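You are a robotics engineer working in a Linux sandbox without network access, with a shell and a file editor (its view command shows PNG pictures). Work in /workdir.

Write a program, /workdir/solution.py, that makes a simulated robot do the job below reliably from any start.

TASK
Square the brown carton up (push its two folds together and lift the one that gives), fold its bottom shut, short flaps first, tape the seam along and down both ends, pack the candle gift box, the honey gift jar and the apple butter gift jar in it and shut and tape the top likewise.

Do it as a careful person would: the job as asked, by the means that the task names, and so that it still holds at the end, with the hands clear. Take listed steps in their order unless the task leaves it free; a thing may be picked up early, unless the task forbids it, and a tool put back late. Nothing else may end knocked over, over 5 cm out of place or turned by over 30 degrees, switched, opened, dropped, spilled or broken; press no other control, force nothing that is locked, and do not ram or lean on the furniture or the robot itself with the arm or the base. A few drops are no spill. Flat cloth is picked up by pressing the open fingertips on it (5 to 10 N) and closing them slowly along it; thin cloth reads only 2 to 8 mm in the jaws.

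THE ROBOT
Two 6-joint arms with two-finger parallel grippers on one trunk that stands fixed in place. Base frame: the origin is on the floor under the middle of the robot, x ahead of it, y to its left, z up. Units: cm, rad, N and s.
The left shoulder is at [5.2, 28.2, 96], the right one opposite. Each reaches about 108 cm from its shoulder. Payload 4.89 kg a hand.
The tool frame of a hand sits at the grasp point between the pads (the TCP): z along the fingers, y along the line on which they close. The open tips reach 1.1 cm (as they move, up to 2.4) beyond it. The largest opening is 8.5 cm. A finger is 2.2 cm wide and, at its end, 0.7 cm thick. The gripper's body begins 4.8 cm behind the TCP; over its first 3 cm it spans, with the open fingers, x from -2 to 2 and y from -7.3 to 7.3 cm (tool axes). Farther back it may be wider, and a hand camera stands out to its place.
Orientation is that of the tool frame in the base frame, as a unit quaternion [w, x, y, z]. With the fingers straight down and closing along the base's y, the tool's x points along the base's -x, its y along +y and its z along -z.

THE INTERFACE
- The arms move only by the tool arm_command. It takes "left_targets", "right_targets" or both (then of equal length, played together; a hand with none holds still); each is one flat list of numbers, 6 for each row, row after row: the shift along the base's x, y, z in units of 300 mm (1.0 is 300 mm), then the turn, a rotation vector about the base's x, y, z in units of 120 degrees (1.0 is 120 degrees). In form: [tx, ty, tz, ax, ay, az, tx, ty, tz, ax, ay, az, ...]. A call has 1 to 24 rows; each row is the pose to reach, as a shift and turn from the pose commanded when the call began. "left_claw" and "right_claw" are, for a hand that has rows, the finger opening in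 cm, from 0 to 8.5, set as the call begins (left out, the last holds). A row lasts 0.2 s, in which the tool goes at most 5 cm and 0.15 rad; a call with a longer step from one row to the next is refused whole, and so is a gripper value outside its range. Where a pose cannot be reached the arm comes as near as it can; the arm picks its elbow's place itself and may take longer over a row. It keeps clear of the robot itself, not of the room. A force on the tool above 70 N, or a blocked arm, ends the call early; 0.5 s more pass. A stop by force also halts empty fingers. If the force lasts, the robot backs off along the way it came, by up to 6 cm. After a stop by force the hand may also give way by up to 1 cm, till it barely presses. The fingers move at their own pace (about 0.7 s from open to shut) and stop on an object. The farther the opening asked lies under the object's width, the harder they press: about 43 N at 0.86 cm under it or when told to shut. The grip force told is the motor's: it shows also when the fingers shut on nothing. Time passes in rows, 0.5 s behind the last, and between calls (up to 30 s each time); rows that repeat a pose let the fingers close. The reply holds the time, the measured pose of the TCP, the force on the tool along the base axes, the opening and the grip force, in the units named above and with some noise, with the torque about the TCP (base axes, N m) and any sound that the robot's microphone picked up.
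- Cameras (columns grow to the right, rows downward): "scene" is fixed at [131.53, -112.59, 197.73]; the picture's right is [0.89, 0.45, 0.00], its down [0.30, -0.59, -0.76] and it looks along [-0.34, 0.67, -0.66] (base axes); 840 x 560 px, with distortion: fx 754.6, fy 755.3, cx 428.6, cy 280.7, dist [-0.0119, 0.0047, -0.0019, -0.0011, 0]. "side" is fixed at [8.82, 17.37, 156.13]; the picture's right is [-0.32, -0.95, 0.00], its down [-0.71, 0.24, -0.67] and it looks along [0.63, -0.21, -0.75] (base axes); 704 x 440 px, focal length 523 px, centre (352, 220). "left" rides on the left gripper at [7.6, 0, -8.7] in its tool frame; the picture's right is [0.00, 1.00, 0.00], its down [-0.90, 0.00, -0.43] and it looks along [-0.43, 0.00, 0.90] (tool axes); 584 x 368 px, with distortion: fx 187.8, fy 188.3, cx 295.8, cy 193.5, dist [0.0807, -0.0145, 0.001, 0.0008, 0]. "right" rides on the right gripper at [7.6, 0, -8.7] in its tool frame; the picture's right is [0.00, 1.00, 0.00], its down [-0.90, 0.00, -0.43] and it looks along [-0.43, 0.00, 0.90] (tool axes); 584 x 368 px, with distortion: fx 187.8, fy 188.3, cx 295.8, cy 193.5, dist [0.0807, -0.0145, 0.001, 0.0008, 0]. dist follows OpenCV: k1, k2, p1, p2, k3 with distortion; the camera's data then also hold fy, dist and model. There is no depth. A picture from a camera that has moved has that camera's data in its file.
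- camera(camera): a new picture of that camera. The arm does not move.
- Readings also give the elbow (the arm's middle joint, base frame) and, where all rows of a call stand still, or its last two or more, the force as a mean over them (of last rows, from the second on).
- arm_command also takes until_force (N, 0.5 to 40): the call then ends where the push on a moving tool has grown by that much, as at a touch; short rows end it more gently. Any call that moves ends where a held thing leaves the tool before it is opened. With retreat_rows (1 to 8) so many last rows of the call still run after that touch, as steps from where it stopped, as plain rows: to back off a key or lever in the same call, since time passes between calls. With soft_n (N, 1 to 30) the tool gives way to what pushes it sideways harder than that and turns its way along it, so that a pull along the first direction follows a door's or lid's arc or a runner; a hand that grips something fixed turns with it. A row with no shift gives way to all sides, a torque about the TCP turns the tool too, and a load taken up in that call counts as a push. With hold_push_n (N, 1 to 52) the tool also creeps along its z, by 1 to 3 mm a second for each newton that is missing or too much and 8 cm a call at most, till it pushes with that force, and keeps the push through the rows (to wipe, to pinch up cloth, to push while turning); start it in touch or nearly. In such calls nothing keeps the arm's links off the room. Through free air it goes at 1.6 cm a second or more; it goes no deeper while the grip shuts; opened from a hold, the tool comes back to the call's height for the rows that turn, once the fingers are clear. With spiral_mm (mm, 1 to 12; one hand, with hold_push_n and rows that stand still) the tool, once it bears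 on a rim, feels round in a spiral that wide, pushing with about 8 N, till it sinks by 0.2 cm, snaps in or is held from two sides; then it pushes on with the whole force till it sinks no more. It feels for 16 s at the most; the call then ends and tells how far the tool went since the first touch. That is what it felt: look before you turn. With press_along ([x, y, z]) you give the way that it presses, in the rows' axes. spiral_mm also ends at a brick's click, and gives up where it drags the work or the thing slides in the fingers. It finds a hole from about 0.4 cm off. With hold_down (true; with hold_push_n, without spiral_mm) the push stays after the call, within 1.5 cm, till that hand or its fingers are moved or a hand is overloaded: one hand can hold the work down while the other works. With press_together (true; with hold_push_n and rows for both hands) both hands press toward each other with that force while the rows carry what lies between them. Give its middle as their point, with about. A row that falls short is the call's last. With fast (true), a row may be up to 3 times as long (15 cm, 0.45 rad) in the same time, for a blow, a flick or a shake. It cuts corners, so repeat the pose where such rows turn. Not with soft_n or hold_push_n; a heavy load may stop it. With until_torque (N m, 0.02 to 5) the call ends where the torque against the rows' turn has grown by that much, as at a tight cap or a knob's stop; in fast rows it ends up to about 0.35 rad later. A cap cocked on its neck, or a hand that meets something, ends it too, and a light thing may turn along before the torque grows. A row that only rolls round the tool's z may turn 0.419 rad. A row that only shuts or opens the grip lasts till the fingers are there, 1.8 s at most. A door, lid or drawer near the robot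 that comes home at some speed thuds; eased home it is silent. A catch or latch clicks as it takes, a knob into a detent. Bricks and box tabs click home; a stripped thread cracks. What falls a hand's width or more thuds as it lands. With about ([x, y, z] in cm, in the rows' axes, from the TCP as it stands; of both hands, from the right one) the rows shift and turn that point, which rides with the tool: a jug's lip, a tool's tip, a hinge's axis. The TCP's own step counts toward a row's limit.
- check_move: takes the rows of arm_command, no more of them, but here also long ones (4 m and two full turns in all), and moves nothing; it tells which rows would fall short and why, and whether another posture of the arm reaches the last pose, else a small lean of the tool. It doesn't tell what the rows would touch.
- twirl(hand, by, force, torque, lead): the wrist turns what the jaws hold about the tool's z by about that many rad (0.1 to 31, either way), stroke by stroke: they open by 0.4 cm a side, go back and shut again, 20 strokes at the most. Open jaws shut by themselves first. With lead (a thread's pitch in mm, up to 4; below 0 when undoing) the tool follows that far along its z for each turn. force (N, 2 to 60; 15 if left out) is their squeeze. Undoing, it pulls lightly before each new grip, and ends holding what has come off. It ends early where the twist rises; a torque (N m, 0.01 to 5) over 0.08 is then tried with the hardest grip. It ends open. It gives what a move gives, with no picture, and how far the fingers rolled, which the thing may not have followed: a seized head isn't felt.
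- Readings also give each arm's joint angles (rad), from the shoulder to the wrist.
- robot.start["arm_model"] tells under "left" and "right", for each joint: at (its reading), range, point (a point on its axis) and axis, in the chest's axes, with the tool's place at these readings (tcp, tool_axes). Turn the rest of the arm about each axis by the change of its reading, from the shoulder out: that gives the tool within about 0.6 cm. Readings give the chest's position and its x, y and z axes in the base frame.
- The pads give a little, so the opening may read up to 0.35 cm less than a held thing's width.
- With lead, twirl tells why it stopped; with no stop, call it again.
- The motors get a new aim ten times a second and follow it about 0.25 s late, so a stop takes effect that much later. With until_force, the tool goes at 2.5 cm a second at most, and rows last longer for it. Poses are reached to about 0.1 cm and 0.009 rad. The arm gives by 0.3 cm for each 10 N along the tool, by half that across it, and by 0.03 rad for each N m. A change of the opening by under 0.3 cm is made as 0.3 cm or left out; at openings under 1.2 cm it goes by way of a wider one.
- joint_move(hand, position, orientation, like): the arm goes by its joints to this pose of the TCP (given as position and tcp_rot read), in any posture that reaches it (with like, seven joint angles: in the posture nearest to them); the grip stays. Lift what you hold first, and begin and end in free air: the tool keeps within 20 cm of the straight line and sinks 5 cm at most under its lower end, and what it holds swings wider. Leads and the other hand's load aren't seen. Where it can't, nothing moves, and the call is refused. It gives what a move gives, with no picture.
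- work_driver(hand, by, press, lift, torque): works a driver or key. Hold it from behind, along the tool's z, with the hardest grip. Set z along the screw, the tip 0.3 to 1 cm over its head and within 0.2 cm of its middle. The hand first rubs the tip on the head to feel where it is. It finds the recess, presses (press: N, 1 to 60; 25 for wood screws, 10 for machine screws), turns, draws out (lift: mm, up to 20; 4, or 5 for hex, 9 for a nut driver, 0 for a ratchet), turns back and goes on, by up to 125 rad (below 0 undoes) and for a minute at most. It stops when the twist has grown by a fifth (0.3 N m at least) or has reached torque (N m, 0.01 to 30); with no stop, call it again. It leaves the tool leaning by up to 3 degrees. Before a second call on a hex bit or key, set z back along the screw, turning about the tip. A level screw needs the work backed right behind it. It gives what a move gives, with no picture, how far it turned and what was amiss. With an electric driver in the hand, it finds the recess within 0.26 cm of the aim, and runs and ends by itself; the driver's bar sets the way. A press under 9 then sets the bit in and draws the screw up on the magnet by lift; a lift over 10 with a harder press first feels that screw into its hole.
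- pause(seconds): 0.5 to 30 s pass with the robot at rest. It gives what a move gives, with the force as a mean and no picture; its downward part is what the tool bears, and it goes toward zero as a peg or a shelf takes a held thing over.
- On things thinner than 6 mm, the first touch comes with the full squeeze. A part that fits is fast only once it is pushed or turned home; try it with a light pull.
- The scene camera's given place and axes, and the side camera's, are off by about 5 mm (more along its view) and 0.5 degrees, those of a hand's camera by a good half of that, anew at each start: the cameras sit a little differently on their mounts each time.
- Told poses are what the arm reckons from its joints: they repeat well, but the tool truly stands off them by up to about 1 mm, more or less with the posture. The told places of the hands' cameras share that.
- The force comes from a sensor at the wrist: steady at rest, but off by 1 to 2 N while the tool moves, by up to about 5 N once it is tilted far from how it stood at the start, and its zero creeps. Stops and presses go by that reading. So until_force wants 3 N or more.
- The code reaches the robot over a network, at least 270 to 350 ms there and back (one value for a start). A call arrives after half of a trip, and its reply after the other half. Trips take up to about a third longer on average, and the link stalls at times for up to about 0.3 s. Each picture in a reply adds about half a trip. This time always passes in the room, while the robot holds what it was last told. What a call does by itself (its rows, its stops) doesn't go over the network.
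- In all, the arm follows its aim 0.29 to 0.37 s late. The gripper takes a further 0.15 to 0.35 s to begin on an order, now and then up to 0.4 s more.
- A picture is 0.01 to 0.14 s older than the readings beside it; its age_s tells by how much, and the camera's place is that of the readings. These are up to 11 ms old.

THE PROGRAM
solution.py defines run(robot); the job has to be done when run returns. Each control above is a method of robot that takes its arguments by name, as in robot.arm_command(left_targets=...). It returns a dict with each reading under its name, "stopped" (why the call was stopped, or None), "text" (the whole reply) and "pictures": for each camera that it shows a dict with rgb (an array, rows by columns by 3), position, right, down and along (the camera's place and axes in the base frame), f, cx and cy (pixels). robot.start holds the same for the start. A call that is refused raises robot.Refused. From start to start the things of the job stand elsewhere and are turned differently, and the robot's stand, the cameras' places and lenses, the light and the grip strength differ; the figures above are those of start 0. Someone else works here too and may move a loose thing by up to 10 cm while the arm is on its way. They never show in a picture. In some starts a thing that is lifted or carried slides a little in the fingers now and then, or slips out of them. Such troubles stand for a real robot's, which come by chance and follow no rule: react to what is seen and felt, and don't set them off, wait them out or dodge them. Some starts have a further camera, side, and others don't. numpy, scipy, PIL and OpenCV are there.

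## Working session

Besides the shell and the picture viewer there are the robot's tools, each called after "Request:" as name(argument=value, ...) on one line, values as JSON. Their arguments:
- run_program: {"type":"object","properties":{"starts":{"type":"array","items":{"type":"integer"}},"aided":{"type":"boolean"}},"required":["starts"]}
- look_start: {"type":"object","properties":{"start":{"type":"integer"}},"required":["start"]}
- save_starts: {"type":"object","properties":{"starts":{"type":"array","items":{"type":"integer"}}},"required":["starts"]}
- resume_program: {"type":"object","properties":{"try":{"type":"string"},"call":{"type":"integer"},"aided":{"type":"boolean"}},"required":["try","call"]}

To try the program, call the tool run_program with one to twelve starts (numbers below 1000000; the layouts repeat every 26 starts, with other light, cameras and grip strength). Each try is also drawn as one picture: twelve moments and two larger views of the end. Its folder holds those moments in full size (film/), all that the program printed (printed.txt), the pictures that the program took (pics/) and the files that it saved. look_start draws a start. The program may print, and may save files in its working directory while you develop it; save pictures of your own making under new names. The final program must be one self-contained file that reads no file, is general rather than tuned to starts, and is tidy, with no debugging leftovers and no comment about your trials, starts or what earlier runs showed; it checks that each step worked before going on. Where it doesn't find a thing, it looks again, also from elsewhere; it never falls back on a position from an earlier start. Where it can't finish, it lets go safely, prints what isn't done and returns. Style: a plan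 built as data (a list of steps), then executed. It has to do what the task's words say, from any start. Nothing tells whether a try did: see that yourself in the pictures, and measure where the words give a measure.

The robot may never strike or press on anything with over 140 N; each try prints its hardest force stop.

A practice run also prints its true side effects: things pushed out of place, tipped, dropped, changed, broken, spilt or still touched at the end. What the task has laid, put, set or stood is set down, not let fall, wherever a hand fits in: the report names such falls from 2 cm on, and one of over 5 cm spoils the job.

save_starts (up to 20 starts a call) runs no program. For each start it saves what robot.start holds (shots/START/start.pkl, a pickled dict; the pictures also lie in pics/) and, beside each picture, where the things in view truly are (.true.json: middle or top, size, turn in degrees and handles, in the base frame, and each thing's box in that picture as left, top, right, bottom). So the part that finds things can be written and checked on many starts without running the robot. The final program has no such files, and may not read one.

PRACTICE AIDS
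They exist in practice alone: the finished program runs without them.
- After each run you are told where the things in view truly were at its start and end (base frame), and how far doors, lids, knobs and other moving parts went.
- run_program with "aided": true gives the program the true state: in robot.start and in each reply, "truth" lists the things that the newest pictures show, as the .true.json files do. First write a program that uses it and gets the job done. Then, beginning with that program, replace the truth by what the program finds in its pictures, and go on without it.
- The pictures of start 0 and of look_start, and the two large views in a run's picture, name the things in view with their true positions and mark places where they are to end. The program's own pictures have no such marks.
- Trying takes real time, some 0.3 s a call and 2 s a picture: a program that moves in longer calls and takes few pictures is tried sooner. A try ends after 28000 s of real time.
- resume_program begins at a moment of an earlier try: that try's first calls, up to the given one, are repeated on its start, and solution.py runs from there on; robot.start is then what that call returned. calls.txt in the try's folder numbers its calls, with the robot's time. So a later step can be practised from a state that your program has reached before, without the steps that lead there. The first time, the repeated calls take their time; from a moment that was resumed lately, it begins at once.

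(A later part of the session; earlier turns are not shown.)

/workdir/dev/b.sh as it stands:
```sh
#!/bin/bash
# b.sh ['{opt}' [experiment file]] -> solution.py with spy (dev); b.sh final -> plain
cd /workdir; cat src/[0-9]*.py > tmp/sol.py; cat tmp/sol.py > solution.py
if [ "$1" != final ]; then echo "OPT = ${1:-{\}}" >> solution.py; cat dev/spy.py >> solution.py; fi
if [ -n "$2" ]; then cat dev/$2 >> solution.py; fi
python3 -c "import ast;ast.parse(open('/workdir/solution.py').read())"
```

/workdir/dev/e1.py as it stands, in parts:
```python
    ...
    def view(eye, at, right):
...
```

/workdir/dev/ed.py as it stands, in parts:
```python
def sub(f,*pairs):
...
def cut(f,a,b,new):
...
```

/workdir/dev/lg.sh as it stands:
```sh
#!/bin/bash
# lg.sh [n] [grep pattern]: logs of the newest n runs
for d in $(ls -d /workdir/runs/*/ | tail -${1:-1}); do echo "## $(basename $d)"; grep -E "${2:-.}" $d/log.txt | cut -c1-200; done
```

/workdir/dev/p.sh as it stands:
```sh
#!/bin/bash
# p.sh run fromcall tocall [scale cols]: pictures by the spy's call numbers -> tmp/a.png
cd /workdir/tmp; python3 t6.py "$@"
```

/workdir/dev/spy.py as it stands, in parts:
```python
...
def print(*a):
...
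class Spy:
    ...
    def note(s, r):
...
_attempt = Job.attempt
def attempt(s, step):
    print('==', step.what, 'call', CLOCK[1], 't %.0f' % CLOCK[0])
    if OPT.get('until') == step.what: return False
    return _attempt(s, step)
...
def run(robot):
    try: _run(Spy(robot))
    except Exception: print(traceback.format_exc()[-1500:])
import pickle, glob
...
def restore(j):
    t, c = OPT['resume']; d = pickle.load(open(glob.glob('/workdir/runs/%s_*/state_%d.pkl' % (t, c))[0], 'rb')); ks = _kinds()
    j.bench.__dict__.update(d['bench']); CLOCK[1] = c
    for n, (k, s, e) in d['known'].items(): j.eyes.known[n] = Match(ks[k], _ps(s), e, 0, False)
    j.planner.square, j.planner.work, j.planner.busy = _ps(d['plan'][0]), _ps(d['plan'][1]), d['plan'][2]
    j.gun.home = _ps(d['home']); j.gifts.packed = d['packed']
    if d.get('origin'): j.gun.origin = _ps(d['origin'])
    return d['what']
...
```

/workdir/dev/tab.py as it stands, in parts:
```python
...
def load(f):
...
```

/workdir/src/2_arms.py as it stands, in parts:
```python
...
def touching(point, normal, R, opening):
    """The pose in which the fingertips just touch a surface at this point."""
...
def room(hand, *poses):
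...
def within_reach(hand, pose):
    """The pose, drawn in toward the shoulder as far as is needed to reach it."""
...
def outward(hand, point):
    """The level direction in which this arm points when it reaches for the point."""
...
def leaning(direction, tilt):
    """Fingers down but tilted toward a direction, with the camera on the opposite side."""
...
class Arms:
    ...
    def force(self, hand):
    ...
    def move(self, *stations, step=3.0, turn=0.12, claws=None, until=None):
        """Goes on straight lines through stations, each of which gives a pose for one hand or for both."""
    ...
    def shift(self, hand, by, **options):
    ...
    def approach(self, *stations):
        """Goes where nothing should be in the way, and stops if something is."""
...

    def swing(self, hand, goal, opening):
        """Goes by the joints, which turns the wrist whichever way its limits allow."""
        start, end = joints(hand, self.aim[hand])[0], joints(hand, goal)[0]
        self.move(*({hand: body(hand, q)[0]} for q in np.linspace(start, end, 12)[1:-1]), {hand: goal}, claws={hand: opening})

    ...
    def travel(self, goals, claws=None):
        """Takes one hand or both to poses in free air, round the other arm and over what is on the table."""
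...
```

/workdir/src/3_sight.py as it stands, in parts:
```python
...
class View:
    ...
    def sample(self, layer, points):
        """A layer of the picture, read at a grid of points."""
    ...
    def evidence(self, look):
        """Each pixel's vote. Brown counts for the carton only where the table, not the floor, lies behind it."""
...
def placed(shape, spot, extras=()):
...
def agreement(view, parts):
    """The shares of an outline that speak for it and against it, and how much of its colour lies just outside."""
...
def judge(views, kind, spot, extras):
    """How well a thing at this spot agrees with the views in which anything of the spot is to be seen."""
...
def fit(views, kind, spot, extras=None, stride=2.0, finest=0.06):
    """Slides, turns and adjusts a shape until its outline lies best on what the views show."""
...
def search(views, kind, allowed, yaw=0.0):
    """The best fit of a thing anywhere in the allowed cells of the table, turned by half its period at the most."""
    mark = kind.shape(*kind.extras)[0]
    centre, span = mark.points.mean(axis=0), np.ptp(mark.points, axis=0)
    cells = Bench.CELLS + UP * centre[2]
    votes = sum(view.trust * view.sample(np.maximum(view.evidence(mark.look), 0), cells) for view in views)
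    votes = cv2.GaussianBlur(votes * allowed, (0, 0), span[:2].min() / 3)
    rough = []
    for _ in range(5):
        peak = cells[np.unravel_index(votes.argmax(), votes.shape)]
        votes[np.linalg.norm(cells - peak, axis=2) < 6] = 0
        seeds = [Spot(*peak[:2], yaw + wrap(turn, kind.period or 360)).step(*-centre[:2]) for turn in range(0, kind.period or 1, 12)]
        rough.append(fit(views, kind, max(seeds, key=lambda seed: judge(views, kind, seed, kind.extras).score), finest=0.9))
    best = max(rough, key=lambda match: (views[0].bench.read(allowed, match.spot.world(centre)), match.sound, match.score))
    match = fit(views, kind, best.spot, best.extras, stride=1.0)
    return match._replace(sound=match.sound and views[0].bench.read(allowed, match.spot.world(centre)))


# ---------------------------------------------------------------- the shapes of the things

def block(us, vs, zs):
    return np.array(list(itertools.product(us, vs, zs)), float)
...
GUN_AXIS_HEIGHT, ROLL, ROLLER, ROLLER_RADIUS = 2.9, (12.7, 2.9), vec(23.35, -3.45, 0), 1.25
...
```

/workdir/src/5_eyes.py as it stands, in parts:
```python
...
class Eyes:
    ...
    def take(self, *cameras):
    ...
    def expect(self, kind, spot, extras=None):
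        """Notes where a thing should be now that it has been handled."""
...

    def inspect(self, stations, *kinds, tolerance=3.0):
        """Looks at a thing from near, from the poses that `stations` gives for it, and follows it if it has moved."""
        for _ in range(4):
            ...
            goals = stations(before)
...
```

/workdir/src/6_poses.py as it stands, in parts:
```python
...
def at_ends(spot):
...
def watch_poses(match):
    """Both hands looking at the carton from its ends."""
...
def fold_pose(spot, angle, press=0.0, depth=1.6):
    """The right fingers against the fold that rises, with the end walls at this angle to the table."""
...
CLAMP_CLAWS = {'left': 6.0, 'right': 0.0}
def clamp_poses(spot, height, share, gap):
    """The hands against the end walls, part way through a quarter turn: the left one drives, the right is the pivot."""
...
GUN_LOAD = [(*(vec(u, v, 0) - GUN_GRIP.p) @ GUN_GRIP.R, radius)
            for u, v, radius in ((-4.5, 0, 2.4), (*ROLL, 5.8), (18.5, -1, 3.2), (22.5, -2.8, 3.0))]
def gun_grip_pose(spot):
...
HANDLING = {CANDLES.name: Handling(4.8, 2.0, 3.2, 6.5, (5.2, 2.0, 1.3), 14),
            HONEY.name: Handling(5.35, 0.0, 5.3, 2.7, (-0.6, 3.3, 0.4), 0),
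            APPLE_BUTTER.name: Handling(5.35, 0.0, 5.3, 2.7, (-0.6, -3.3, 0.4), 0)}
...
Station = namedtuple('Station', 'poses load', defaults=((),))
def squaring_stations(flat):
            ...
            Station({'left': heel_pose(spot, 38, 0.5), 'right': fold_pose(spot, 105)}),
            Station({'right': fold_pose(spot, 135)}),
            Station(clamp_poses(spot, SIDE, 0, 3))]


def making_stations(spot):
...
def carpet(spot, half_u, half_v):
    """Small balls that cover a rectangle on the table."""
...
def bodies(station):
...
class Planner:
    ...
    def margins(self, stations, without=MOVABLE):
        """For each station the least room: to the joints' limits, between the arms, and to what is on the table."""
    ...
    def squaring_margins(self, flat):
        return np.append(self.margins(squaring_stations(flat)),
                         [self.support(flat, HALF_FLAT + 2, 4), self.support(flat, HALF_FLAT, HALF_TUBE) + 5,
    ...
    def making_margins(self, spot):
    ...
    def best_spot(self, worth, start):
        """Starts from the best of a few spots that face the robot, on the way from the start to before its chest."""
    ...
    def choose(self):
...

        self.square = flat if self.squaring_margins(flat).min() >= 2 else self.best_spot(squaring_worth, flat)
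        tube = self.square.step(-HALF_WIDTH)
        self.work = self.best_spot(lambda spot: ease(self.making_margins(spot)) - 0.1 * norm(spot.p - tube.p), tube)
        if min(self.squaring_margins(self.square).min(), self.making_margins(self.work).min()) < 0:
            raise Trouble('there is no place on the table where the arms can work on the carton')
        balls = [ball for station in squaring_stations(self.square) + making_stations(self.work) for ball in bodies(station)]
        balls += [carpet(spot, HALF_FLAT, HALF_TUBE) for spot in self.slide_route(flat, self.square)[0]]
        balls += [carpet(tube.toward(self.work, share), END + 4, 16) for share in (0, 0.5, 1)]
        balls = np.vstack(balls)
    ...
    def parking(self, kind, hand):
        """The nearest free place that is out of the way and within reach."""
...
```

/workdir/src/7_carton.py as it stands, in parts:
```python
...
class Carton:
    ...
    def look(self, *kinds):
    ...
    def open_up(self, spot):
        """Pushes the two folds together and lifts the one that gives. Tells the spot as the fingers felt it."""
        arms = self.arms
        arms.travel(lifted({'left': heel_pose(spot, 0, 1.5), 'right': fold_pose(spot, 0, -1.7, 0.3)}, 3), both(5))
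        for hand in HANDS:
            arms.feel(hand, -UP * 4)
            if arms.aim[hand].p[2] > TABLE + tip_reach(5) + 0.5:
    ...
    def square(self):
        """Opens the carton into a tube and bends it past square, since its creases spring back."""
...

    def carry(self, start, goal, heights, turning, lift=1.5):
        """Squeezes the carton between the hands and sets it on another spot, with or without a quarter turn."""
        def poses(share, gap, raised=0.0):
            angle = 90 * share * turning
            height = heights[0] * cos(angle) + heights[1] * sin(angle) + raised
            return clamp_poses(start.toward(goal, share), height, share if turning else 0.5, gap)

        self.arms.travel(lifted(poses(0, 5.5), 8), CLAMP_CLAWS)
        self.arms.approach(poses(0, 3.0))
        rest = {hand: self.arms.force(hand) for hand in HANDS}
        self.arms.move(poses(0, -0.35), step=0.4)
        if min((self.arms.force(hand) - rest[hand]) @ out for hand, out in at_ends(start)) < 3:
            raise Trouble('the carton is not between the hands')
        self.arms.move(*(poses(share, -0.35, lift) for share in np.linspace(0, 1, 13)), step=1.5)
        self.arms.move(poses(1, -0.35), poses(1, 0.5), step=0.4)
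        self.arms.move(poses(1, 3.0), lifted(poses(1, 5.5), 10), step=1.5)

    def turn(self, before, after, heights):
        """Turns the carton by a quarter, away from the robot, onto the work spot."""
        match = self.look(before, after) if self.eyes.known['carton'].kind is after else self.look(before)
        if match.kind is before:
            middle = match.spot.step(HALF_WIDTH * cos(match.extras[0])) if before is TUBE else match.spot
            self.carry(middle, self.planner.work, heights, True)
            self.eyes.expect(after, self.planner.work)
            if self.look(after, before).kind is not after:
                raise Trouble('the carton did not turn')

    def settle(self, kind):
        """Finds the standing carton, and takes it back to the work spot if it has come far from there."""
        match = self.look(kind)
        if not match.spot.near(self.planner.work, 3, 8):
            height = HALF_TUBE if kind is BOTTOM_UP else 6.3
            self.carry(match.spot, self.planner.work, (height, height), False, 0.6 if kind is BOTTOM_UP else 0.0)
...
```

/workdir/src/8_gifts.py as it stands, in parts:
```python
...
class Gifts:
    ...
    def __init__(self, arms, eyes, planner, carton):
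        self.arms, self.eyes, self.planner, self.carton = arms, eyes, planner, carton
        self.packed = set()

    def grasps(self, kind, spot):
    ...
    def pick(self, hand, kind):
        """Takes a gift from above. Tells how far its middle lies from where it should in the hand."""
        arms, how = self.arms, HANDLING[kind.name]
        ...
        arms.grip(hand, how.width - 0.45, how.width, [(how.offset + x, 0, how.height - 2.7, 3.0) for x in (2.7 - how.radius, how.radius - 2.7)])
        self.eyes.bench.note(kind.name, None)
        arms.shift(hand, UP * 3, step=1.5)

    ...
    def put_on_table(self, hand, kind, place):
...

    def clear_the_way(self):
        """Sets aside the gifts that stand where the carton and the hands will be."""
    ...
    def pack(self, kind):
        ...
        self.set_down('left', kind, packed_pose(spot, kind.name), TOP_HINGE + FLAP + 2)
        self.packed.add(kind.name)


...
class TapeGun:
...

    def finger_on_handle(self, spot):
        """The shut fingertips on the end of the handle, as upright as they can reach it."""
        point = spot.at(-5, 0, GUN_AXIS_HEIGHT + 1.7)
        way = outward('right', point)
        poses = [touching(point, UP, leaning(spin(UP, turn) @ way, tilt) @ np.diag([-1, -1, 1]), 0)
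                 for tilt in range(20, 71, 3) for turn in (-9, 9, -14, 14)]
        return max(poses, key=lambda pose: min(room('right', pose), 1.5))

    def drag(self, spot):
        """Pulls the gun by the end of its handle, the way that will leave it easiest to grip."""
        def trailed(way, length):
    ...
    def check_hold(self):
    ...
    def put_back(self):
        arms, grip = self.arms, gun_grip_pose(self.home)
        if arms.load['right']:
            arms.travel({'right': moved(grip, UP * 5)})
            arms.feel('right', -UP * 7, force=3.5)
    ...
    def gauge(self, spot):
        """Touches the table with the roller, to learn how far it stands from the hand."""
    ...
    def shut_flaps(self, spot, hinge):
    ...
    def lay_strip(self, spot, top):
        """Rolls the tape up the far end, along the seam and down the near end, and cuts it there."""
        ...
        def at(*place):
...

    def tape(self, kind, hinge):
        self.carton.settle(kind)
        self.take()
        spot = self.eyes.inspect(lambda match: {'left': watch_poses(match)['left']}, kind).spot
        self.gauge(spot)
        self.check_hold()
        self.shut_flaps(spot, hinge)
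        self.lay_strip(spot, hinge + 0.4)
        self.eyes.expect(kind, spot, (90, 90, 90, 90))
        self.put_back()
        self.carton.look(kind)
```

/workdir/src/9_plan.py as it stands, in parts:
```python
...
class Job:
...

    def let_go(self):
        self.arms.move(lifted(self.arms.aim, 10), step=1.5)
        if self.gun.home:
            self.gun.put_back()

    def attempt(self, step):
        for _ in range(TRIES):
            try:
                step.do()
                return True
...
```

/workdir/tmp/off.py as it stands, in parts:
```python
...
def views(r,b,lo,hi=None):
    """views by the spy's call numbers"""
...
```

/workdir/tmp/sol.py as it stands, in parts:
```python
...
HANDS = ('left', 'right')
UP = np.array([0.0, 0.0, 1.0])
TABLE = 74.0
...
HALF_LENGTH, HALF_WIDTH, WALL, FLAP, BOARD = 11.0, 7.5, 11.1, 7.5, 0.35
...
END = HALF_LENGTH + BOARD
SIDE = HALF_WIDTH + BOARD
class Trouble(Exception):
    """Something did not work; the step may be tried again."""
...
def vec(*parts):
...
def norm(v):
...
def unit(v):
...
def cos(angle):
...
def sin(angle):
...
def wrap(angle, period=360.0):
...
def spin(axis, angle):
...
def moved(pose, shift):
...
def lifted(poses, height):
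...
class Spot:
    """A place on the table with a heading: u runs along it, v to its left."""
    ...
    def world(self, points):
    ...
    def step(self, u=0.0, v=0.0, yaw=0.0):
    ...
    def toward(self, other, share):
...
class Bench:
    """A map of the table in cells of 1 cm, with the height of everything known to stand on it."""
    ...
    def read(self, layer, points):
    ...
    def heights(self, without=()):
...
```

```bash
cd /workdir/dev; python3 - <<'E'
from ed import *
cut('3_sight.py',"    mark = kind.shape(*kind.extras)[0]\n","\n\n# ---------------------------------------------------------------- the shapes",
'''    def rank(match):
        return bool(views[0].bench.read(allowed, match.spot.world(centres[0]))), match.sound, match.score

    parts = kind.shape(*kind.extras)
    centres = [part.points.mean(axis=0) for part in parts[:2] if part.look == parts[0].look]
    cells = Bench.CELLS + UP * centres[0][2]
    votes = sum(view.trust * view.sample(np.maximum(view.evidence(parts[0].look), 0), cells) for view in views)
    votes = cv2.GaussianBlur(votes * allowed, (0, 0), np.ptp(parts[0].points, axis=0)[:2].min() / 3)
    rough = []
    for _ in range(5):
        peak = cells[np.unravel_index(votes.argmax(), votes.shape)]
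        votes[np.linalg.norm(cells - peak, axis=2) < 6] = 0
        for centre in centres:
            seeds = [Spot(*peak[:2], yaw + wrap(turn, kind.period or 360)).step(*-centre[:2]) for turn in range(0, kind.period or 1, 12)]
            rough.append(fit(views, kind, max(seeds, key=lambda seed: judge(views, kind, seed, kind.extras).score), finest=0.9))
    best = max(rough, key=rank)
    match = fit(views, kind, best.spot, best.extras, stride=1.0)
    return match._replace(sound=all(rank(match)[:2]))
''')
sub('2_arms.py',
"    def swing(self, hand, goal, opening):",
'''    def back_off(self, hand):
        """Lifts a hand clear of whatever it was at."""
        pose = self.aim[hand]
        if pose.p[2] < TABLE + 32:
            self.move({hand: within_reach(hand, moved(pose, UP * min(TABLE + 32 - pose.p[2], 12)))}, step=1.5)

    def swing(self, hand, goal, opening):''')
sub('6_poses.py',
"""            Station({'right': fold_pose(spot, 135)}),
            Station(clamp_poses(spot, SIDE, 0, 3))]
""","""            Station({'right': fold_pose(spot, 135)})]


def carrying_stations(flat, work):
    return [Station(clamp_poses(flat.step(-HALF_WIDTH).toward(work, share), SIDE, 0, 3)) for share in (0, 0.3, 0.6)]
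""",
"np.append(self.margins(squaring_stations(flat)),","np.append(self.margins(squaring_stations(flat) + carrying_stations(flat, self.work)),",
"""        self.square = flat if self.squaring_margins(flat).min() >= 2 else self.best_spot(squaring_worth, flat)
        tube = self.square.step(-HALF_WIDTH)
        self.work = self.best_spot(lambda spot: ease(self.making_margins(spot)) - 0.1 * norm(spot.p - tube.p), tube)
""","""        self.work = self.best_spot(lambda spot: ease(self.making_margins(spot)) - 0.1 * norm(spot.p - flat.p), flat)
        self.square = flat if self.squaring_margins(flat).min() >= 2 else self.best_spot(squaring_worth, flat)
""",
"""        balls = [ball for station in squaring_stations(self.square) + making_stations(self.work) for ball in bodies(station)]
""","""        stations = squaring_stations(self.square) + carrying_stations(self.square, self.work) + making_stations(self.work)
        balls = [ball for station in stations for ball in bodies(station)]
""",
"carpet(tube.toward(self.work, share), END + 4, 16)","carpet(self.square.step(-HALF_WIDTH).toward(self.work, share), END + 4, 16)")
cut('7_carton.py',"    def carry(self","    def turn(self",
'''    def carry(self, start, goal, heights, turning, lift=1.5):
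        """Squeezes the carton between the hands and sets it on another spot, with or without a quarter turn there."""
        def poses(spot, share, gap, raised=0.0):
            angle = 90 * share * turning
            return clamp_poses(spot, heights[0] * cos(angle) + heights[1] * sin(angle) + raised, share, gap)

        def ease(share):
            return self.planner.margins([Station(poses(spot, share, 3)) for spot in route]).min()

        arms, route = self.arms, [start.toward(goal, share) for share in np.linspace(0, 1, 6)]
        first = 0 if turning else max((0.5, 0.25, 0.75, 0, 1), key=lambda share: min(ease(share), 3))
        if ease(first) < -1.5:
            raise Trouble('the arms cannot get round the carton')
        arms.travel(lifted(poses(start, first, 5.5), 8), CLAMP_CLAWS)
        arms.approach(poses(start, first, 3.0))
        rest = {hand: arms.force(hand) for hand in HANDS}
        arms.move(poses(start, first, -0.35), step=0.4)
        raised = 0.0
        try:
            if min((arms.force(hand) - rest[hand]) @ out for hand, out in at_ends(start)) < 3:
                raise Trouble('the carton is not between the hands')
            raised = lift
            arms.move(*(poses(spot, first, -0.35, lift) for spot in route),
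                      *(poses(goal, share, -0.35, lift) for share in np.linspace(0, 1, 13) if turning), step=1.5)
        finally:
            held = lifted(arms.aim, -raised)
            apart = unit((held['right'].p - held['left'].p) * vec(1, 1, 0))
            opened = [{'left': moved(held['left'], -apart * gap), 'right': moved(held['right'], apart * gap)} for gap in (0.85, 3.4, 5.9)]
            arms.move(held, opened[0], step=0.4)
            arms.move(opened[1], lifted(opened[2], 10), step=1.5)

''')
cut('8_gifts.py',"    def finger_on_handle","    def drag(",
'''    def finger_on_handle(self, spot):
        """The shut fingertips on the end of the handle, as upright and as far across it as they can reach."""
        point, poses = spot.at(-5, 0, GUN_AXIS_HEIGHT + 1.7), []
        for across, tilt, turn in itertools.product((0.5, 0.1, -0.3), range(20, 71, 3), (-9, 9, -14, 14)):
            way = spin(UP, turn) @ outward('right', point)
            pose = touching(point + way * (1.1 * cos(tilt) + across), UP, leaning(way, tilt) @ np.diag([-1, -1, 1]), 0)
            poses.append((min(room('right', pose), 1.2) + 0.5 * across, pose))
        return max(poses, key=lambda choice: choice[0])[1]

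''')
cut('8_gifts.py',"    def tape(self, kind, hinge):",None,
'''    def tape(self, kind, hinge):
        top = hinge + 0.4
        if is_taped(self.eyes.views, self.carton.settle(kind).spot, top):
            return
        self.take()
        spot = self.eyes.inspect(lambda match: {'left': watch_poses(match)['left']}, kind).spot
        self.gauge(spot)
        self.check_hold()
        self.shut_flaps(spot, hinge)
        self.lay_strip(spot, top)
        self.eyes.expect(kind, spot, (90, 90, 90, 90))
        self.put_back()
        if not is_taped(spot=self.carton.look(kind).spot, views=self.eyes.views, top=top):
            raise Trouble('the tape does not run along the seam and down both ends')


''')
sub('8_gifts.py',"""        if is_taped(self.eyes.views, self.carton.settle(kind).spot, top):""","""        if self.eyes.sees_tape(self.carton.settle(kind).spot, top):""",
"if not is_taped(spot=self.carton.look(kind).spot, views=self.eyes.views, top=top):","if not self.eyes.sees_tape(self.carton.look(kind).spot, top):",
"""        self.packed = set()
""","""        self.packed, self.held = set(), {}
""",
'''Takes a gift from above. Tells how far its middle lies from where it should in the hand.''','''Takes a gift from above.''',
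"        self.eyes.bench.note(kind.name, None)\n        arms.shift(hand, UP * 3, step=1.5)","        self.held[hand] = kind\n        self.eyes.bench.note(kind.name, None)\n        arms.shift(hand, UP * 3, step=1.5)",
"    def clear_the_way(self):",
'''    def put_down_held(self):
        for hand, kind in self.held.items():
            if self.arms.load[hand] and self.arms.load[hand] is not GUN_LOAD:
                self.put_on_table(hand, kind, self.planner.parking(kind, hand))

    def clear_the_way(self):''',
"        self.packed.add(kind.name)\n","""        print('   in carton', [agreement(view, placed(kind.shape, spot.step(*HANDLING[kind.name].place[:2], 90).step(-HANDLING[kind.name].offset))).round(2) for view in self.eyes.take('left')])
        self.packed.add(kind.name)
""")
sub('5_eyes.py',"    def inspect(self,",
'''    def sees_tape(self, spot, top):
        """Whether the last look from both ends shows a strip, unlike the card beside it, all along and down both ends."""
        def contrast(view, track):
            grid = spot.world([[(u, v, z) for v in (-1, 0, 1, -5.5, -4.5, -3.5, 3.5, 4.5, 5.5)] for u, z in track])
            layers = view.sample(view.colours['blueness'], grid), np.log(view.sample(view.colours['light'], grid) + 1)
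            return sum(np.abs(np.median(layer[:, :3], axis=1) - np.median(layer[:, 3:], axis=1)) for layer in layers)

        seam = np.max([contrast(view, [(u, top) for u in range(-10, 11, 2)]) for view in self.views], axis=0)
        tabs = [contrast(view, [(side * END, top - down) for down in (1.5, 2.5, 3.5)]) for view, side in zip(self.views, (-1, 1))]
        print('   tape', seam.min().round(2), np.round(tabs, 2).tolist())
        return min(seam.min(), np.min(tabs)) > 0.15

    def inspect(self,''')
cut('9_plan.py',"    def let_go(self):","    def attempt(",
'''    def let_go(self):
        """Gets the hands clear, and sets down whatever they hold."""
        for action in (*(partial(self.arms.back_off, hand) for hand in HANDS), self.gun.put_back, self.gifts.put_down_held):
            try:
                action()
            except Trouble as trouble:
                print(f'letting go: {trouble}')

''')
sub('8_gifts.py',"""        arms, grip = self.arms, gun_grip_pose(self.home)
        if arms.load['right']:
""","""        arms = self.arms
        if arms.load['right'] is GUN_LOAD:
            grip = gun_grip_pose(self.home)
""")
sub('/workdir/dev/spy.py',"glob.glob('/workdir/runs/%s_*/state_%d.pkl' % (t, c))[0]","glob.glob('/workdir/runs/%s*/state_%d.pkl' % (t, c))[0]","[-1500:]","[-700:]")
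E
cd ..; dev/b.sh; cd tmp; python3 t3.py | grep -E '!|[1-9][0-9]\.[0-9]/' | cut -c1-60; cat t4.py; python3 t4.py
```

```text
3 (84 -17 73) 0.74 | (109 -54 72) 0.25! | 0.4/-0 0.50 | 0.5/
5 7.9/0 0.70 | (110 -34 31) 0.31! | 0.6/-0 0.40 | 0.2/0 0.45
15 7.1/-0 0.77 | (101 -46 44) 0.28! | 0.3/1 0.29 | 0.7/0 0.4
22 7.9/-0 0.70 | (65 7 179) -0.16! | 0.3/0 0.29 | 0.2/0 0.64
24 7.6/1 0.83 | (113 -37 60) 0.30! | 0.1/-1 0.32 | 0.3/0 0.4
25 8.0/0 0.83 | (64 19 -96) -0.13! | 0.4/1 0.35 | 0.6/0 0.42
from sol import *
import pickle,time,sys
class R:
    def __init__(s,d): s.start=d
for s in range(26):
    d=pickle.load(open(f'../shots/{s}/start.pkl','rb')); j=Job(R(d)); b=j.bench
    views=[View(p,b,1.0 if c in HANDS else 0.4) for c,p in d['pictures'].items()]
    b.find_top(views); ok=[j.eyes.seek(views,k) for k in (FLAT,GUN,*GOODS)]
    if not all(ok): print(s,ok); continue
    b.find_obstacles(); j.eyes.expect(FLAT,printed_end(views,j.eyes.spot(FLAT))); p=j.planner; t=time.time()
    try: p.choose()
    except Trouble as e: print(e)
    f=j.eyes.spot(FLAT); mm=p.making_margins(p.work); sm=p.squaring_margins(p.square)
    print(s,'flat %.0f %.0f %.0f'%(*f.p[:2],wrap(f.yaw)),'sq %.0f %.0f %.0f m%.1f@%d'%(*p.square.p[:2],wrap(p.square.yaw),sm.min(),sm.argmin()),'work %.0f %.0f %.0f m%.1f@%d'%(*p.work.p[:2],wrap(p.work.yaw),mm.min(),mm.argmin()),[int(p.in_the_way(k)) for k in GOODS] if p.busy is not None else '','%.0fs'%(time.time()-t))
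print(np.round(mm,1))
0 flat 83 -10 -44 sq 78 -12 -45 m3.9@0 work 67 -9 -45 m2.8@27 [0, 1, 1] 1s
1 flat 88 -23 -54 sq 83 -22 -57 m3.9@0 work 66 -8 -45 m4.2@6 [1, 1, 1] 1s
2 flat 86 -18 -34 sq 86 -18 -65 m3.9@0 work 67 -6 -39 m4.0@4 [1, 1, 1] 1s
3 [True, False, True, True, True]
4 flat 38 -59 -88 sq 58 -18 -48 m3.0@7 work 54 -14 -51 m4.1@0 [1, 1, 1] 1s
5 [True, False, True, True, True]
6 flat 83 -0 62 sq 77 -5 -45 m4.2@0 work 68 -5 -45 m1.4@27 [1, 1, 1] 1s
7 flat 88 -24 -38 sq 78 -11 -45 m3.6@7 work 68 -6 -45 m1.4@27 [1, 1, 1] 1s
8 flat 82 -17 -45 sq 82 -17 -65 m4.6@0 work 66 -9 -45 m4.2@6 [1, 1, 1] 1s
9 flat 78 -12 -28 sq 78 -12 -42 m3.9@0 work 66 -6 -45 m3.6@27 [1, 1, 1] 1s
10 flat 82 -19 -72 sq 82 -19 -72 m2.2@7 work 66 -9 -45 m4.0@6 [1, 1, 1] 1s
11 flat 83 -17 -37 sq 74 -12 -39 m3.9@0 work 66 -9 -45 m4.0@6 [1, 0, 1] 1s
12 flat 86 -26 -45 sq 79 -20 -45 m3.9@0 work 66 -9 -45 m4.2@6 [1, 1, 1] 1s
13 flat 36 -62 -89 sq 55 -43 -84 m3.8@4 work 52 -14 -51 m4.1@0 [1, 1, 1] 2s
14 flat 82 -11 32 sq 75 -9 -45 m3.9@0 work 68 -7 -42 m4.0@4 [1, 0, 1] 1s
15 [True, False, True, True, True]
16 flat 81 -9 16 sq 72 -2 -45 m3.9@0 work 68 -8 -42 m4.0@6 [1, 1, 1] 2s
17 [True, False, True, True, True]
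18 flat 78 -15 -40 sq 78 -15 -40 m2.7@0 work 66 -7 -45 m4.4@11 [1, 0, 1] 1s
19 flat 82 -12 -8 sq 82 -12 -56 m4.3@0 work 67 -6 -45 m3.9@11 [1, 1, 1] 1s
20 flat 82 -24 -45 sq 73 -16 -45 m3.9@0 work 65 -11 -45 m3.9@6 [1, 1, 1] 1s
21 flat 82 -12 -32 sq 82 -12 -56 m4.3@0 work 68 -7 -42 m4.1@4 [1, 0, 1] 1s
22 flat 85 -20 -50 sq 80 -15 -51 m3.9@0 work 66 -7 -45 m4.2@11 [1, 1, 1] 1s
23 flat 78 -12 -48 sq 74 -10 -51 m3.9@0 work 66 -8 -45 m4.1@6 [1, 1, 0] 1s
24 flat 84 -13 -56 sq 84 -13 -56 m2.2@7 work 68 -3 -42 m2.2@27 [1, 1, 1] 1s
25 flat 87 -21 -56 sq 79 -17 -45 m4.0@7 work 67 -7 -45 m4.1@6 [0, 1, 1] 1s
[ 7.8  7.8  7.6  8.9  6.1 13.   4.1  8.4 21.4 11.5  8.6  4.2  4.6  8.6
 14.7  5.5 10.3 21.4 11.5  8.6  4.4  4.6  5.3 14.2 15.  14.7 15.4  4.2
 40.5]
```

Request:
run_program(starts=[0,13,14,1], aided=true)

```text
start 0: the program ran to its end; ended at 994 s after 379 calls; force stops 0; side effects: none; picture: runs/053_start0/film.png
truly, at the start (base frame, cm): brown carton middle [76.7, -4.6, 74.2], turned -45.0 degrees; candle gift box middle [64.0, 22.7, 75.6], turned 66.0 degrees; brown carton inside top [73.2, -8.1, 81.8], turned -45.0 degrees; honey gift jar middle [59.3, -0.3, 77.0], turned 151.0 degrees; apple butter gift jar middle [46.3, 17.0, 77.0], turned 174.0 degrees; brown carton back bottom flap middle [80.7, -21.8, 75.1], turned to 0.0 degrees (shut 90.0, open 0.0); brown carton right bottom flap middle [83.4, -24.0, 74.4], turned to -0.0 degrees (shut 90.0, open 0.0); brown carton front bottom flap middle [70.1, -11.2, 74.2], turned to 0.0 degrees (shut 90.0, open 0.0); brown carton back wall middle [87.3, -15.2, 75.1], turned to 178.0 degrees (shut 90.0, open 0.0); brown carton left bottom flap middle [67.9, -8.5, 74.8], turned to 0.0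 degrees (shut 90.0, open 0.0); brown carton right wall middle [89.8, -17.7, 74.4], turned to 2.0 degrees (shut 90.0, open 0.0); brown carton left top flap middle [80.6, 4.2, 74.8], turned to 0.0 degrees (shut 90.0, open 0.0); brown carton left wall middle [74.2, -2.1, 74.8], turned to 2.0 degrees (shut 90.0, open 0.0); brown carton front top flap middle [83.4, 2.0, 74.2], turned to 0.0 degrees (shut 90.0, open 0.0); brown carton back top flap middle [94.0, -8.6, 75.1], turned to 0.0 degrees (shut 90.0, open 0.0); brown carton right top flap middle [96.2, -11.3, 74.4], turned to -0.0 degrees (shut 90.0, open 0.0)
truly, at the end (base frame, cm): brown carton middle [72.8, 0.4, 79.7], turned -46.0 degrees; candle gift box middle [71.3, -9.6, 76.3], turned 45.0 degrees; brown carton inside top [67.2, -4.9, 74.8], turned -46.0 degrees; honey gift jar middle [69.3, -2.3, 77.4], turned -146.0 degrees; apple butter gift jar middle [64.5, -6.7, 77.4], turned 57.0 degrees; brown carton left top flap middle [62.3, 0.3, 84.8], turned to 92.4 degrees (shut 90.0, open 0.0); brown carton right top flap middle [72.4, -10.5, 84.9], turned to 89.7 degrees (shut 90.0, open 0.0); brown carton left wall middle [59.6, 3.0, 79.7], turned to 88.5 degrees (shut 90.0, open 0.0); brown carton right wall middle [75.1, -13.2, 79.7], turned to 88.5 degrees (shut 90.0, open 0.0); brown carton front top flap middle [70.0, -2.3, 85.3], turned to 90.0 degrees (shut 90.0, open 0.0); brown carton back top flap middle [64.7, -7.9, 85.3], turned to 90.0 degrees (shut 90.0, open 0.0); brown carton left bottom flap middle [62.3, 0.3, 74.5], turned to 89.7 degrees (shut 90.0, open 0.0); brown carton back wall middle [61.9, -10.5, 79.7], turned to 91.5 degrees (shut 90.0, open 0.0); brown carton front bottom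 flap middle [70.0, -2.3, 74.2], turned to 90.0 degrees (shut 90.0, open 0.0); brown carton back bottom flap middle [64.7, -7.9, 74.2], turned to 90.0 degrees (shut 90.0, open 0.0); red tape gun middle [107.0, -33.8, 76.9], turned 52.0 degrees
truly, parts that move: brown carton back bottom flap turns from 90 (shut) to 0 (open) degrees: 0 at the start, 0 to 90.3 on the way, 90 at the end; brown carton right bottom flap turns from 90 (shut) to 0 (open) degrees: -0 at the start, -0.1 to 153.9 on the way, 89.7 at the end; brown carton front bottom flap turns from 90 (shut) to 0 (open) degrees: 0 at the start, 0 to 90.3 on the way, 90 at the end; brown carton back wall turns from 90 (shut) to 0 (open) degrees: 178 at the start, 46.5 to 178 on the way, 91.5 at the end; brown carton left bottom flap turns from 90 (shut) to 0 (open) degrees: 0 at the start, 0 to 146.9 on the way, 89.7 at the end; brown carton right wall turns from 90 (shut) to 0 (open) degrees: 2 at the start, 2 to 133.5 on the way, 88.5 at the end; brown carton left top flap turns from 90 (shut) to 0 (open) degrees: 0 at the start, 0 to 152.1 on the way, 92.4 at the end; brown carton left wall turns from 90 (shut) to 0 (open) degrees: 2 at the start, 2 to 133.5 on the way, 88.5 at the end

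start 13: the program ran to its end; ended at 13 s after 10 calls; force stops 0; side effects: none; picture: runs/053_start13/film.png
truly, at the start (base frame, cm): brown carton middle [36.3, -54.7, 74.2], turned -90.0 degrees; candle gift box middle [60.2, -21.0, 75.6], turned -92.0 degrees; brown carton inside top [31.3, -54.7, 81.8], turned -90.0 degrees; honey gift jar middle [47.4, -32.5, 77.0], turned 12.0 degrees; apple butter gift jar middle [38.7, -28.5, 77.0], turned 140.0 degrees; brown carton left top flap middle [45.3, -51.2, 74.8], turned to 0.0 degrees (shut 90.0, open 0.0); brown carton front top flap middle [45.7, -54.8, 74.2], turned to 0.0 degrees (shut 90.0, open 0.0); brown carton back top flap middle [45.6, -69.8, 75.1], turned to 0.0 degrees (shut 90.0, open 0.0); brown carton left wall middle [36.3, -51.2, 74.8], turned to 2.0 degrees (shut 90.0, open 0.0); brown carton right top flap middle [45.2, -73.3, 74.4], turned to -0.0 degrees (shut 90.0, open 0.0); brown carton back wall middle [36.2, -69.7, 75.1], turned to 178.0 degrees (shut 90.0, open 0.0); brown carton right wall middle [36.2, -73.3, 74.4], turned to 2.0 degrees (shut 90.0, open 0.0); leaflet middle [87.2, -64.4, 87.3], turned -82.0 degrees; brown carton left bottom flap middle [27.3, -51.2, 74.8], turned to 0.0 degrees (shut 90.0, open 0.0); brown carton front bottom flap middle [26.9, -54.7, 74.2], turned to 0.0 degrees (shut 90.0, open 0.0); brown carton back bottom flap middle [26.9, -69.7, 75.1], turned to 0.0 degrees (shut 90.0, open 0.0)
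truly, at the end (base frame, cm): brown carton middle [36.3, -54.7, 74.2], turned -90.0 degrees; candle gift box middle [60.2, -21.0, 75.6], turned -92.0 degrees; brown carton inside top [31.3, -54.7, 81.8], turned -90.0 degrees; honey gift jar middle [47.4, -32.5, 77.0], turned 12.0 degrees; apple butter gift jar middle [38.7, -28.5, 77.0], turned 140.0 degrees; brown carton left top flap middle [45.3, -51.2, 74.8], turned to 0.0 degrees (shut 90.0, open 0.0); brown carton front top flap middle [45.7, -54.8, 74.2], turned to 0.0 degrees (shut 90.0, open 0.0); brown carton back top flap middle [45.6, -69.8, 75.1], turned to 0.0 degrees (shut 90.0, open 0.0); brown carton right top flap middle [45.2, -73.3, 74.4], turned to -0.0 degrees (shut 90.0, open 0.0); brown carton left wall middle [36.3, -51.2, 74.8], turned to 2.0 degrees (shut 90.0, open 0.0); leaflet middle [87.2, -64.4, 87.3], turned -82.0 degrees; brown carton back wall middle [36.2, -69.7, 75.1], turned to 178.0 degrees (shut 90.0, open 0.0); brown carton right wall middle [36.2, -73.3, 74.4], turned to 2.0 degrees (shut 90.0, open 0.0)
truly, parts that move: brown carton left top flap turns from 90 (shut) to 0 (open) degrees: 0 at the start, 0 to 0 on the way, 0 at the end; brown carton front top flap turns from 90 (shut) to 0 (open) degrees: 0 at the start, 0 to 0 on the way, 0 at the end; brown carton back top flap turns from 90 (shut) to 0 (open) degrees: 0 at the start, 0 to 0 on the way, 0 at the end; brown carton left wall turns from 90 (shut) to 0 (open) degrees: 2 at the start, 2 to 2 on the way, 2 at the end; brown carton right top flap turns from 90 (shut) to 0 (open) degrees: -0 at the start, -0 to -0 on the way, -0 at the end; brown carton back wall turns from 90 (shut) to 0 (open) degrees: 178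 at the start, 178 to 178 on the way, 178 at the end; brown carton right wall turns from 90 (shut) to 0 (open) degrees: 2 at the start, 2 to 2 on the way, 2 at the end; brown carton left bottom flap turns from 90 (shut) to 0 (open) degrees: 0 at the start, 0 to 0 on the way, 0 at the end

start 14: the program ran to its end; ended at 1089 s after 391 calls; force stops 0; side effects: none; picture: runs/053_start14/film.png
truly, at the start (base frame, cm): brown carton middle [75.4, -15.4, 74.2], turned 32.0 degrees; candle gift box middle [68.3, 13.6, 75.6], turned 100.0 degrees; brown carton inside top [78.1, -19.6, 81.8], turned 32.0 degrees; honey gift jar middle [37.7, 12.0, 77.0], turned 108.0 degrees; apple butter gift jar middle [59.9, -4.2, 77.0], turned -141.0 degrees; brown carton left top flap middle [67.6, -9.7, 74.8], turned to 0.0 degrees (shut 90.0, open 0.0); brown carton front top flap middle [70.4, -7.5, 74.2], turned to 0.0 degrees (shut 90.0, open 0.0); brown carton left wall middle [72.4, -17.3, 74.8], turned to 2.0 degrees (shut 90.0, open 0.0); brown carton back top flap middle [83.0, 0.5, 75.1], turned to 0.0 degrees (shut 90.0, open 0.0); brown carton left bottom flap middle [77.3, -24.9, 74.8], turned to 0.0 degrees (shut 90.0, open 0.0); brown carton right top flap middle [86.2, 2.1, 74.4], turned to -0.0 degrees (shut 90.0, open 0.0)
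truly, at the end (base frame, cm): brown carton middle [72.8, -2.1, 79.7], turned -45.0 degrees; candle gift box middle [71.7, -11.4, 76.3], turned -135.0 degrees; brown carton inside top [67.3, -7.5, 74.8], turned -45.0 degrees; honey gift jar middle [69.5, -4.4, 77.4], turned 173.0 degrees; apple butter gift jar middle [64.6, -9.1, 77.4], turned 102.0 degrees; brown carton right top flap middle [72.5, -12.7, 84.9], turned to 89.9 degrees (shut 90.0, open 0.0); brown carton left top flap middle [62.1, -2.2, 84.9], turned to 89.7 degrees (shut 90.0, open 0.0); brown carton right wall middle [75.1, -15.4, 79.7], turned to 90.1 degrees (shut 90.0, open 0.0); brown carton left wall middle [59.4, 0.5, 79.7], turned to 90.1 degrees (shut 90.0, open 0.0); brown carton front top flap middle [70.0, -4.8, 85.3], turned to 89.5 degrees (shut 90.0, open 0.0); brown carton back top flap middle [64.5, -10.2, 85.4], turned to 89.3 degrees (shut 90.0, open 0.0); brown carton left bottom flap middle [62.1, -2.2, 74.5], turned to 89.7 degrees (shut 90.0, open 0.0); brown carton back wall middle [61.8, -12.8, 79.7], turned to 89.9 degrees (shut 90.0, open 0.0); brown carton front bottom flap middle [70.0, -4.8, 74.2], turned to 90.0 degrees (shut 90.0, open 0.0); brown carton back bottom flap middle [64.5, -10.2, 74.2], turned to 90.0 degrees (shut 90.0, open 0.0); red tape gun middle [106.7, -27.9, 76.9], turned 38.0 degrees
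truly, parts that move: brown carton left top flap turns from 90 (shut) to 0 (open) degrees: 0 at the start, 0 to 147.8 on the way, 89.7 at the end; brown carton front top flap turns from 90 (shut) to 0 (open) degrees: 0 at the start, -79.4 to 89.5 on the way, 89.5 at the end; brown carton left wall turns from 90 (shut) to 0 (open) degrees: 2 at the start, 2 to 133.8 on the way, 90.1 at the end; brown carton back top flap turns from 90 (shut) to 0 (open) degrees: 0 at the start, -77.4 to 90.3 on the way, 89.3 at the end; brown carton left bottom flap turns from 90 (shut) to 0 (open) degrees: 0 at the start, 0 to 143.4 on the way, 89.7 at the end; brown carton right top flap turns from 90 (shut) to 0 (open) degrees: -0 at the start, -0.1 to 148.1 on the way, 89.9 at the end; brown carton front bottom flap turns from 90 (shut) to 0 (open) degrees: 0 at the start, 0 to 90.3 on the way, 90 at the end; brown carton back bottom flap turns from 90 (shut) to 0 (open) degrees: 0 at the start, 0 to 90.3 on the way, 90 at the end

start 1: the program ran to its end; ended at 1060 s after 391 calls; force stops 0; side effects: none; picture: runs/053_start1/film.png
truly, at the start (base frame, cm): brown carton middle [83.2, -16.5, 74.2], turned -55.0 degrees; candle gift box middle [78.0, 6.9, 75.6], turned 0.0 degrees; brown carton inside top [79.1, -19.4, 81.8], turned -55.0 degrees; honey gift jar middle [52.8, -12.4, 77.0], turned 55.0 degrees; apple butter gift jar middle [55.9, 9.8, 77.0], turned -60.0 degrees; brown carton back bottom flap middle [84.2, -34.2, 75.1], turned to 0.0 degrees (shut 90.0, open 0.0); brown carton right bottom flap middle [86.5, -36.8, 74.4], turned to -0.0 degrees (shut 90.0, open 0.0); brown carton front bottom flap middle [75.5, -21.9, 74.2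], turned to 0.0 degrees (shut 90.0, open 0.0); brown carton left bottom flap middle [73.8, -18.8, 74.8], turned to 0.0 degrees (shut 90.0, open 0.0); brown carton back wall middle [91.8, -28.8, 75.1], turned to 178.0 degrees (shut 90.0, open 0.0); brown carton right wall middle [93.9, -31.6, 74.4], turned to 2.0 degrees (shut 90.0, open 0.0); brown carton left wall middle [81.2, -13.6, 74.8], turned to 2.0 degrees (shut 90.0, open 0.0)
truly, at the end (base frame, cm): brown carton middle [71.2, -3.4, 79.7], turned -47.0 degrees; candle gift box middle [69.9, -12.9, 76.3], turned 45.0 degrees; brown carton inside top [65.6, -8.7, 74.8], turned -47.0 degrees; honey gift jar middle [67.8, -6.2, 77.4], turned 139.0 degrees; apple butter gift jar middle [63.3, -10.4, 77.4], turned -178.0 degrees; brown carton left top flap middle [60.7, -3.3, 84.9], turned to 89.8 degrees (shut 90.0, open 0.0); brown carton right top flap middle [70.7, -14.1, 84.8], turned to 92.3 degrees (shut 90.0, open 0.0); brown carton left wall middle [58.0, -0.5, 79.7], turned to 89.4 degrees (shut 90.0, open 0.0); brown carton right wall middle [73.3, -16.9, 79.7], turned to 89.4 degrees (shut 90.0, open 0.0); brown carton front top flap middle [68.4, -6.0, 85.3], turned to 89.6 degrees (shut 90.0, open 0.0); brown carton back top flap middle [62.9, -11.4, 85.3], turned to 90.1 degrees (shut 90.0, open 0.0); brown carton left bottom flap middle [60.7, -3.3, 74.5], turned to 89.7 degrees (shut 90.0, open 0.0); brown carton right bottom flap middle [70.7, -14.1, 74.5], turned to 89.7 degrees (shut 90.0, open 0.0); brown carton back wall middle [60.1, -14.0, 79.7], turned to 90.6 degrees (shut 90.0, open 0.0); brown carton front bottom flap middle [68.4, -6.0, 74.2], turned to 90.0 degrees (shut 90.0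, open 0.0); brown carton back bottom flap middle [62.9, -11.4, 74.2], turned to 90.0 degrees (shut 90.0, open 0.0)
truly, parts that move: brown carton back bottom flap turns from 90 (shut) to 0 (open) degrees: 0 at the start, 0 to 90.3 on the way, 90 at the end; brown carton right bottom flap turns from 90 (shut) to 0 (open) degrees: -0 at the start, -0 to 150.2 on the way, 89.7 at the end; brown carton front bottom flap turns from 90 (shut) to 0 (open) degrees: 0 at the start, 0 to 90.4 on the way, 90 at the end; brown carton left bottom flap turns from 90 (shut) to 0 (open) degrees: 0 at the start, 0 to 148.5 on the way, 89.7 at the end; brown carton back wall turns from 90 (shut) to 0 (open) degrees: 178 at the start, 46.5 to 178 on the way, 90.6 at the end; brown carton right wall turns from 90 (shut) to 0 (open) degrees: 2 at the start, 2 to 133.5 on the way, 89.4 at the end; brown carton left wall turns from 90 (shut) to 0 (open) degrees: 2 at the start, 2 to 133.5 on the way, 89.4 at the end; brown carton back top flap turns from 90 (shut) to 0 (open) degrees: 0 at the start, -78.5 to 90.3 on the way, 90.1 at the end
```

```bash
cd /workdir; cp -r src src_053; dev/lg.sh 4 '^[^ =]|!!|force|tape [0-9]|in carton|square .*work|seek' | cut -c1-150
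```

```text
## 053_start0
   seek 10 apple butter gift jar True
   square 78 -12 -45 m3.9 work 67 -6 -42 m4.2
   tape 0.26 [[0.0, 0.019999999552965164, 0.009999999776482582], [0.03999999910593033, 0.029999999329447746, 0.029999999329447746]]
   !! 180 tape.lay_strip ['heard: snap']
   tape 0.61 [[0.5899999737739563, 0.6100000143051147, 0.6200000047683716], [0.5899999737739563, 0.6000000238418579, 0.6200000047683716]]
   in carton [array([0.28, 0.  , 0.07])]
   in carton [array([0.88, 0.  , 0.01])]
   in carton [array([0.84, 0.03, 0.02])]
   tape 0.24 [[0.009999999776482582, 0.019999999552965164, 0.029999999329447746], [0.03999999910593033, 0.019999999552965164, 0.03999999910593033]]
   !! 338 lay_strip.roll ['heard: snap, rip']
   !! 363 lay_strip.roll ['heard: snap, rip']
   !! 367 tape.lay_strip ['heard: snap']
   tape 0.53 [[0.550000011920929, 0.5400000214576721, 0.550000011920929], [0.5799999833106995, 0.6000000238418579, 0.5899999737739563]]
The carton is packed and taped.
## 053_start1
   seek 10 apple butter gift jar True
   square 83 -22 -57 m3.9 work 66 -8 -45 m4.2
   tape 0.36 [[0.029999999329447746, 0.03999999910593033, 0.029999999329447746], [0.019999999552965164, 0.019999999552965164, 0.019999999552965164]]
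   !! 193 tape.lay_strip ['heard: snap']
   tape 0.51 [[0.47999998927116394, 0.4699999988079071, 0.49000000953674316], [0.6700000166893005, 0.6800000071525574, 0.7099999785423279]]
   in carton [array([0.24, 0.  , 0.09])]
   in carton [array([0.95, 0.  , 0.  ])]
   in carton [array([0.88, 0.01, 0.  ])]
   tape 0.31 [[0.019999999552965164, 0.029999999329447746, 0.019999999552965164], [0.019999999552965164, 0.0, 0.009999999776482582]]
   !! 349 lay_strip.roll ['heard: snap, rip']
   !! 374 lay_strip.roll ['heard: snap, rip']
   !! 378 tape.lay_strip ['heard: snap']
   tape 0.6 [[0.5, 0.4699999988079071, 0.5299999713897705], [0.6100000143051147, 0.6700000166893005, 0.6499999761581421]]
The carton is packed and taped.
## 053_start13
   seek 10 apple butter gift jar True
   square 60 -19 -51 m4.0 work 52 -14 -51 m4.0
clear the way: there is no free place for the apple butter gift jar
clear the way: there is no free place for the apple butter gift jar
clear the way: there is no free place for the apple butter gift jar
Not done: clear the way; square the carton; turn it bottom up; fold the short bottom flaps; fold the long bottom flaps; tape the bottom; lay the carto
## 053_start14
   seek 10 apple butter gift jar True
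   square 74 -10 -45 m4.6 work 68 -7 -42 m4.0
   tape 0.32 [[0.03999999910593033, 0.019999999552965164, 0.029999999329447746], [0.029999999329447746, 0.029999999329447746, 0.009999999776482582]]
   !! 186 tape.lay_strip ['heard: snap']
   tape 0.61 [[0.5, 0.4699999988079071, 0.49000000953674316], [0.550000011920929, 0.6100000143051147, 0.5799999833106995]]
   in carton [array([0.28, 0.  , 0.06])]
   in carton [array([0.93, 0.  , 0.01])]
   in carton [array([0.92, 0.01, 0.04])]
   tape 0.34 [[0.029999999329447746, 0.009999999776482582, 0.009999999776482582], [0.029999999329447746, 0.029999999329447746, 0.029999999329447746]]
   !! 348 lay_strip.roll ['heard: snap, rip']
   !! 373 lay_strip.roll ['heard: snap, rip']
   !! 378 tape.lay_strip ['heard: snap']
   tape 0.5 [[0.5099999904632568, 0.5199999809265137, 0.550000011920929], [0.5699999928474426, 0.5600000023841858, 0.6299999952316284]]
The carton is packed and taped.
```

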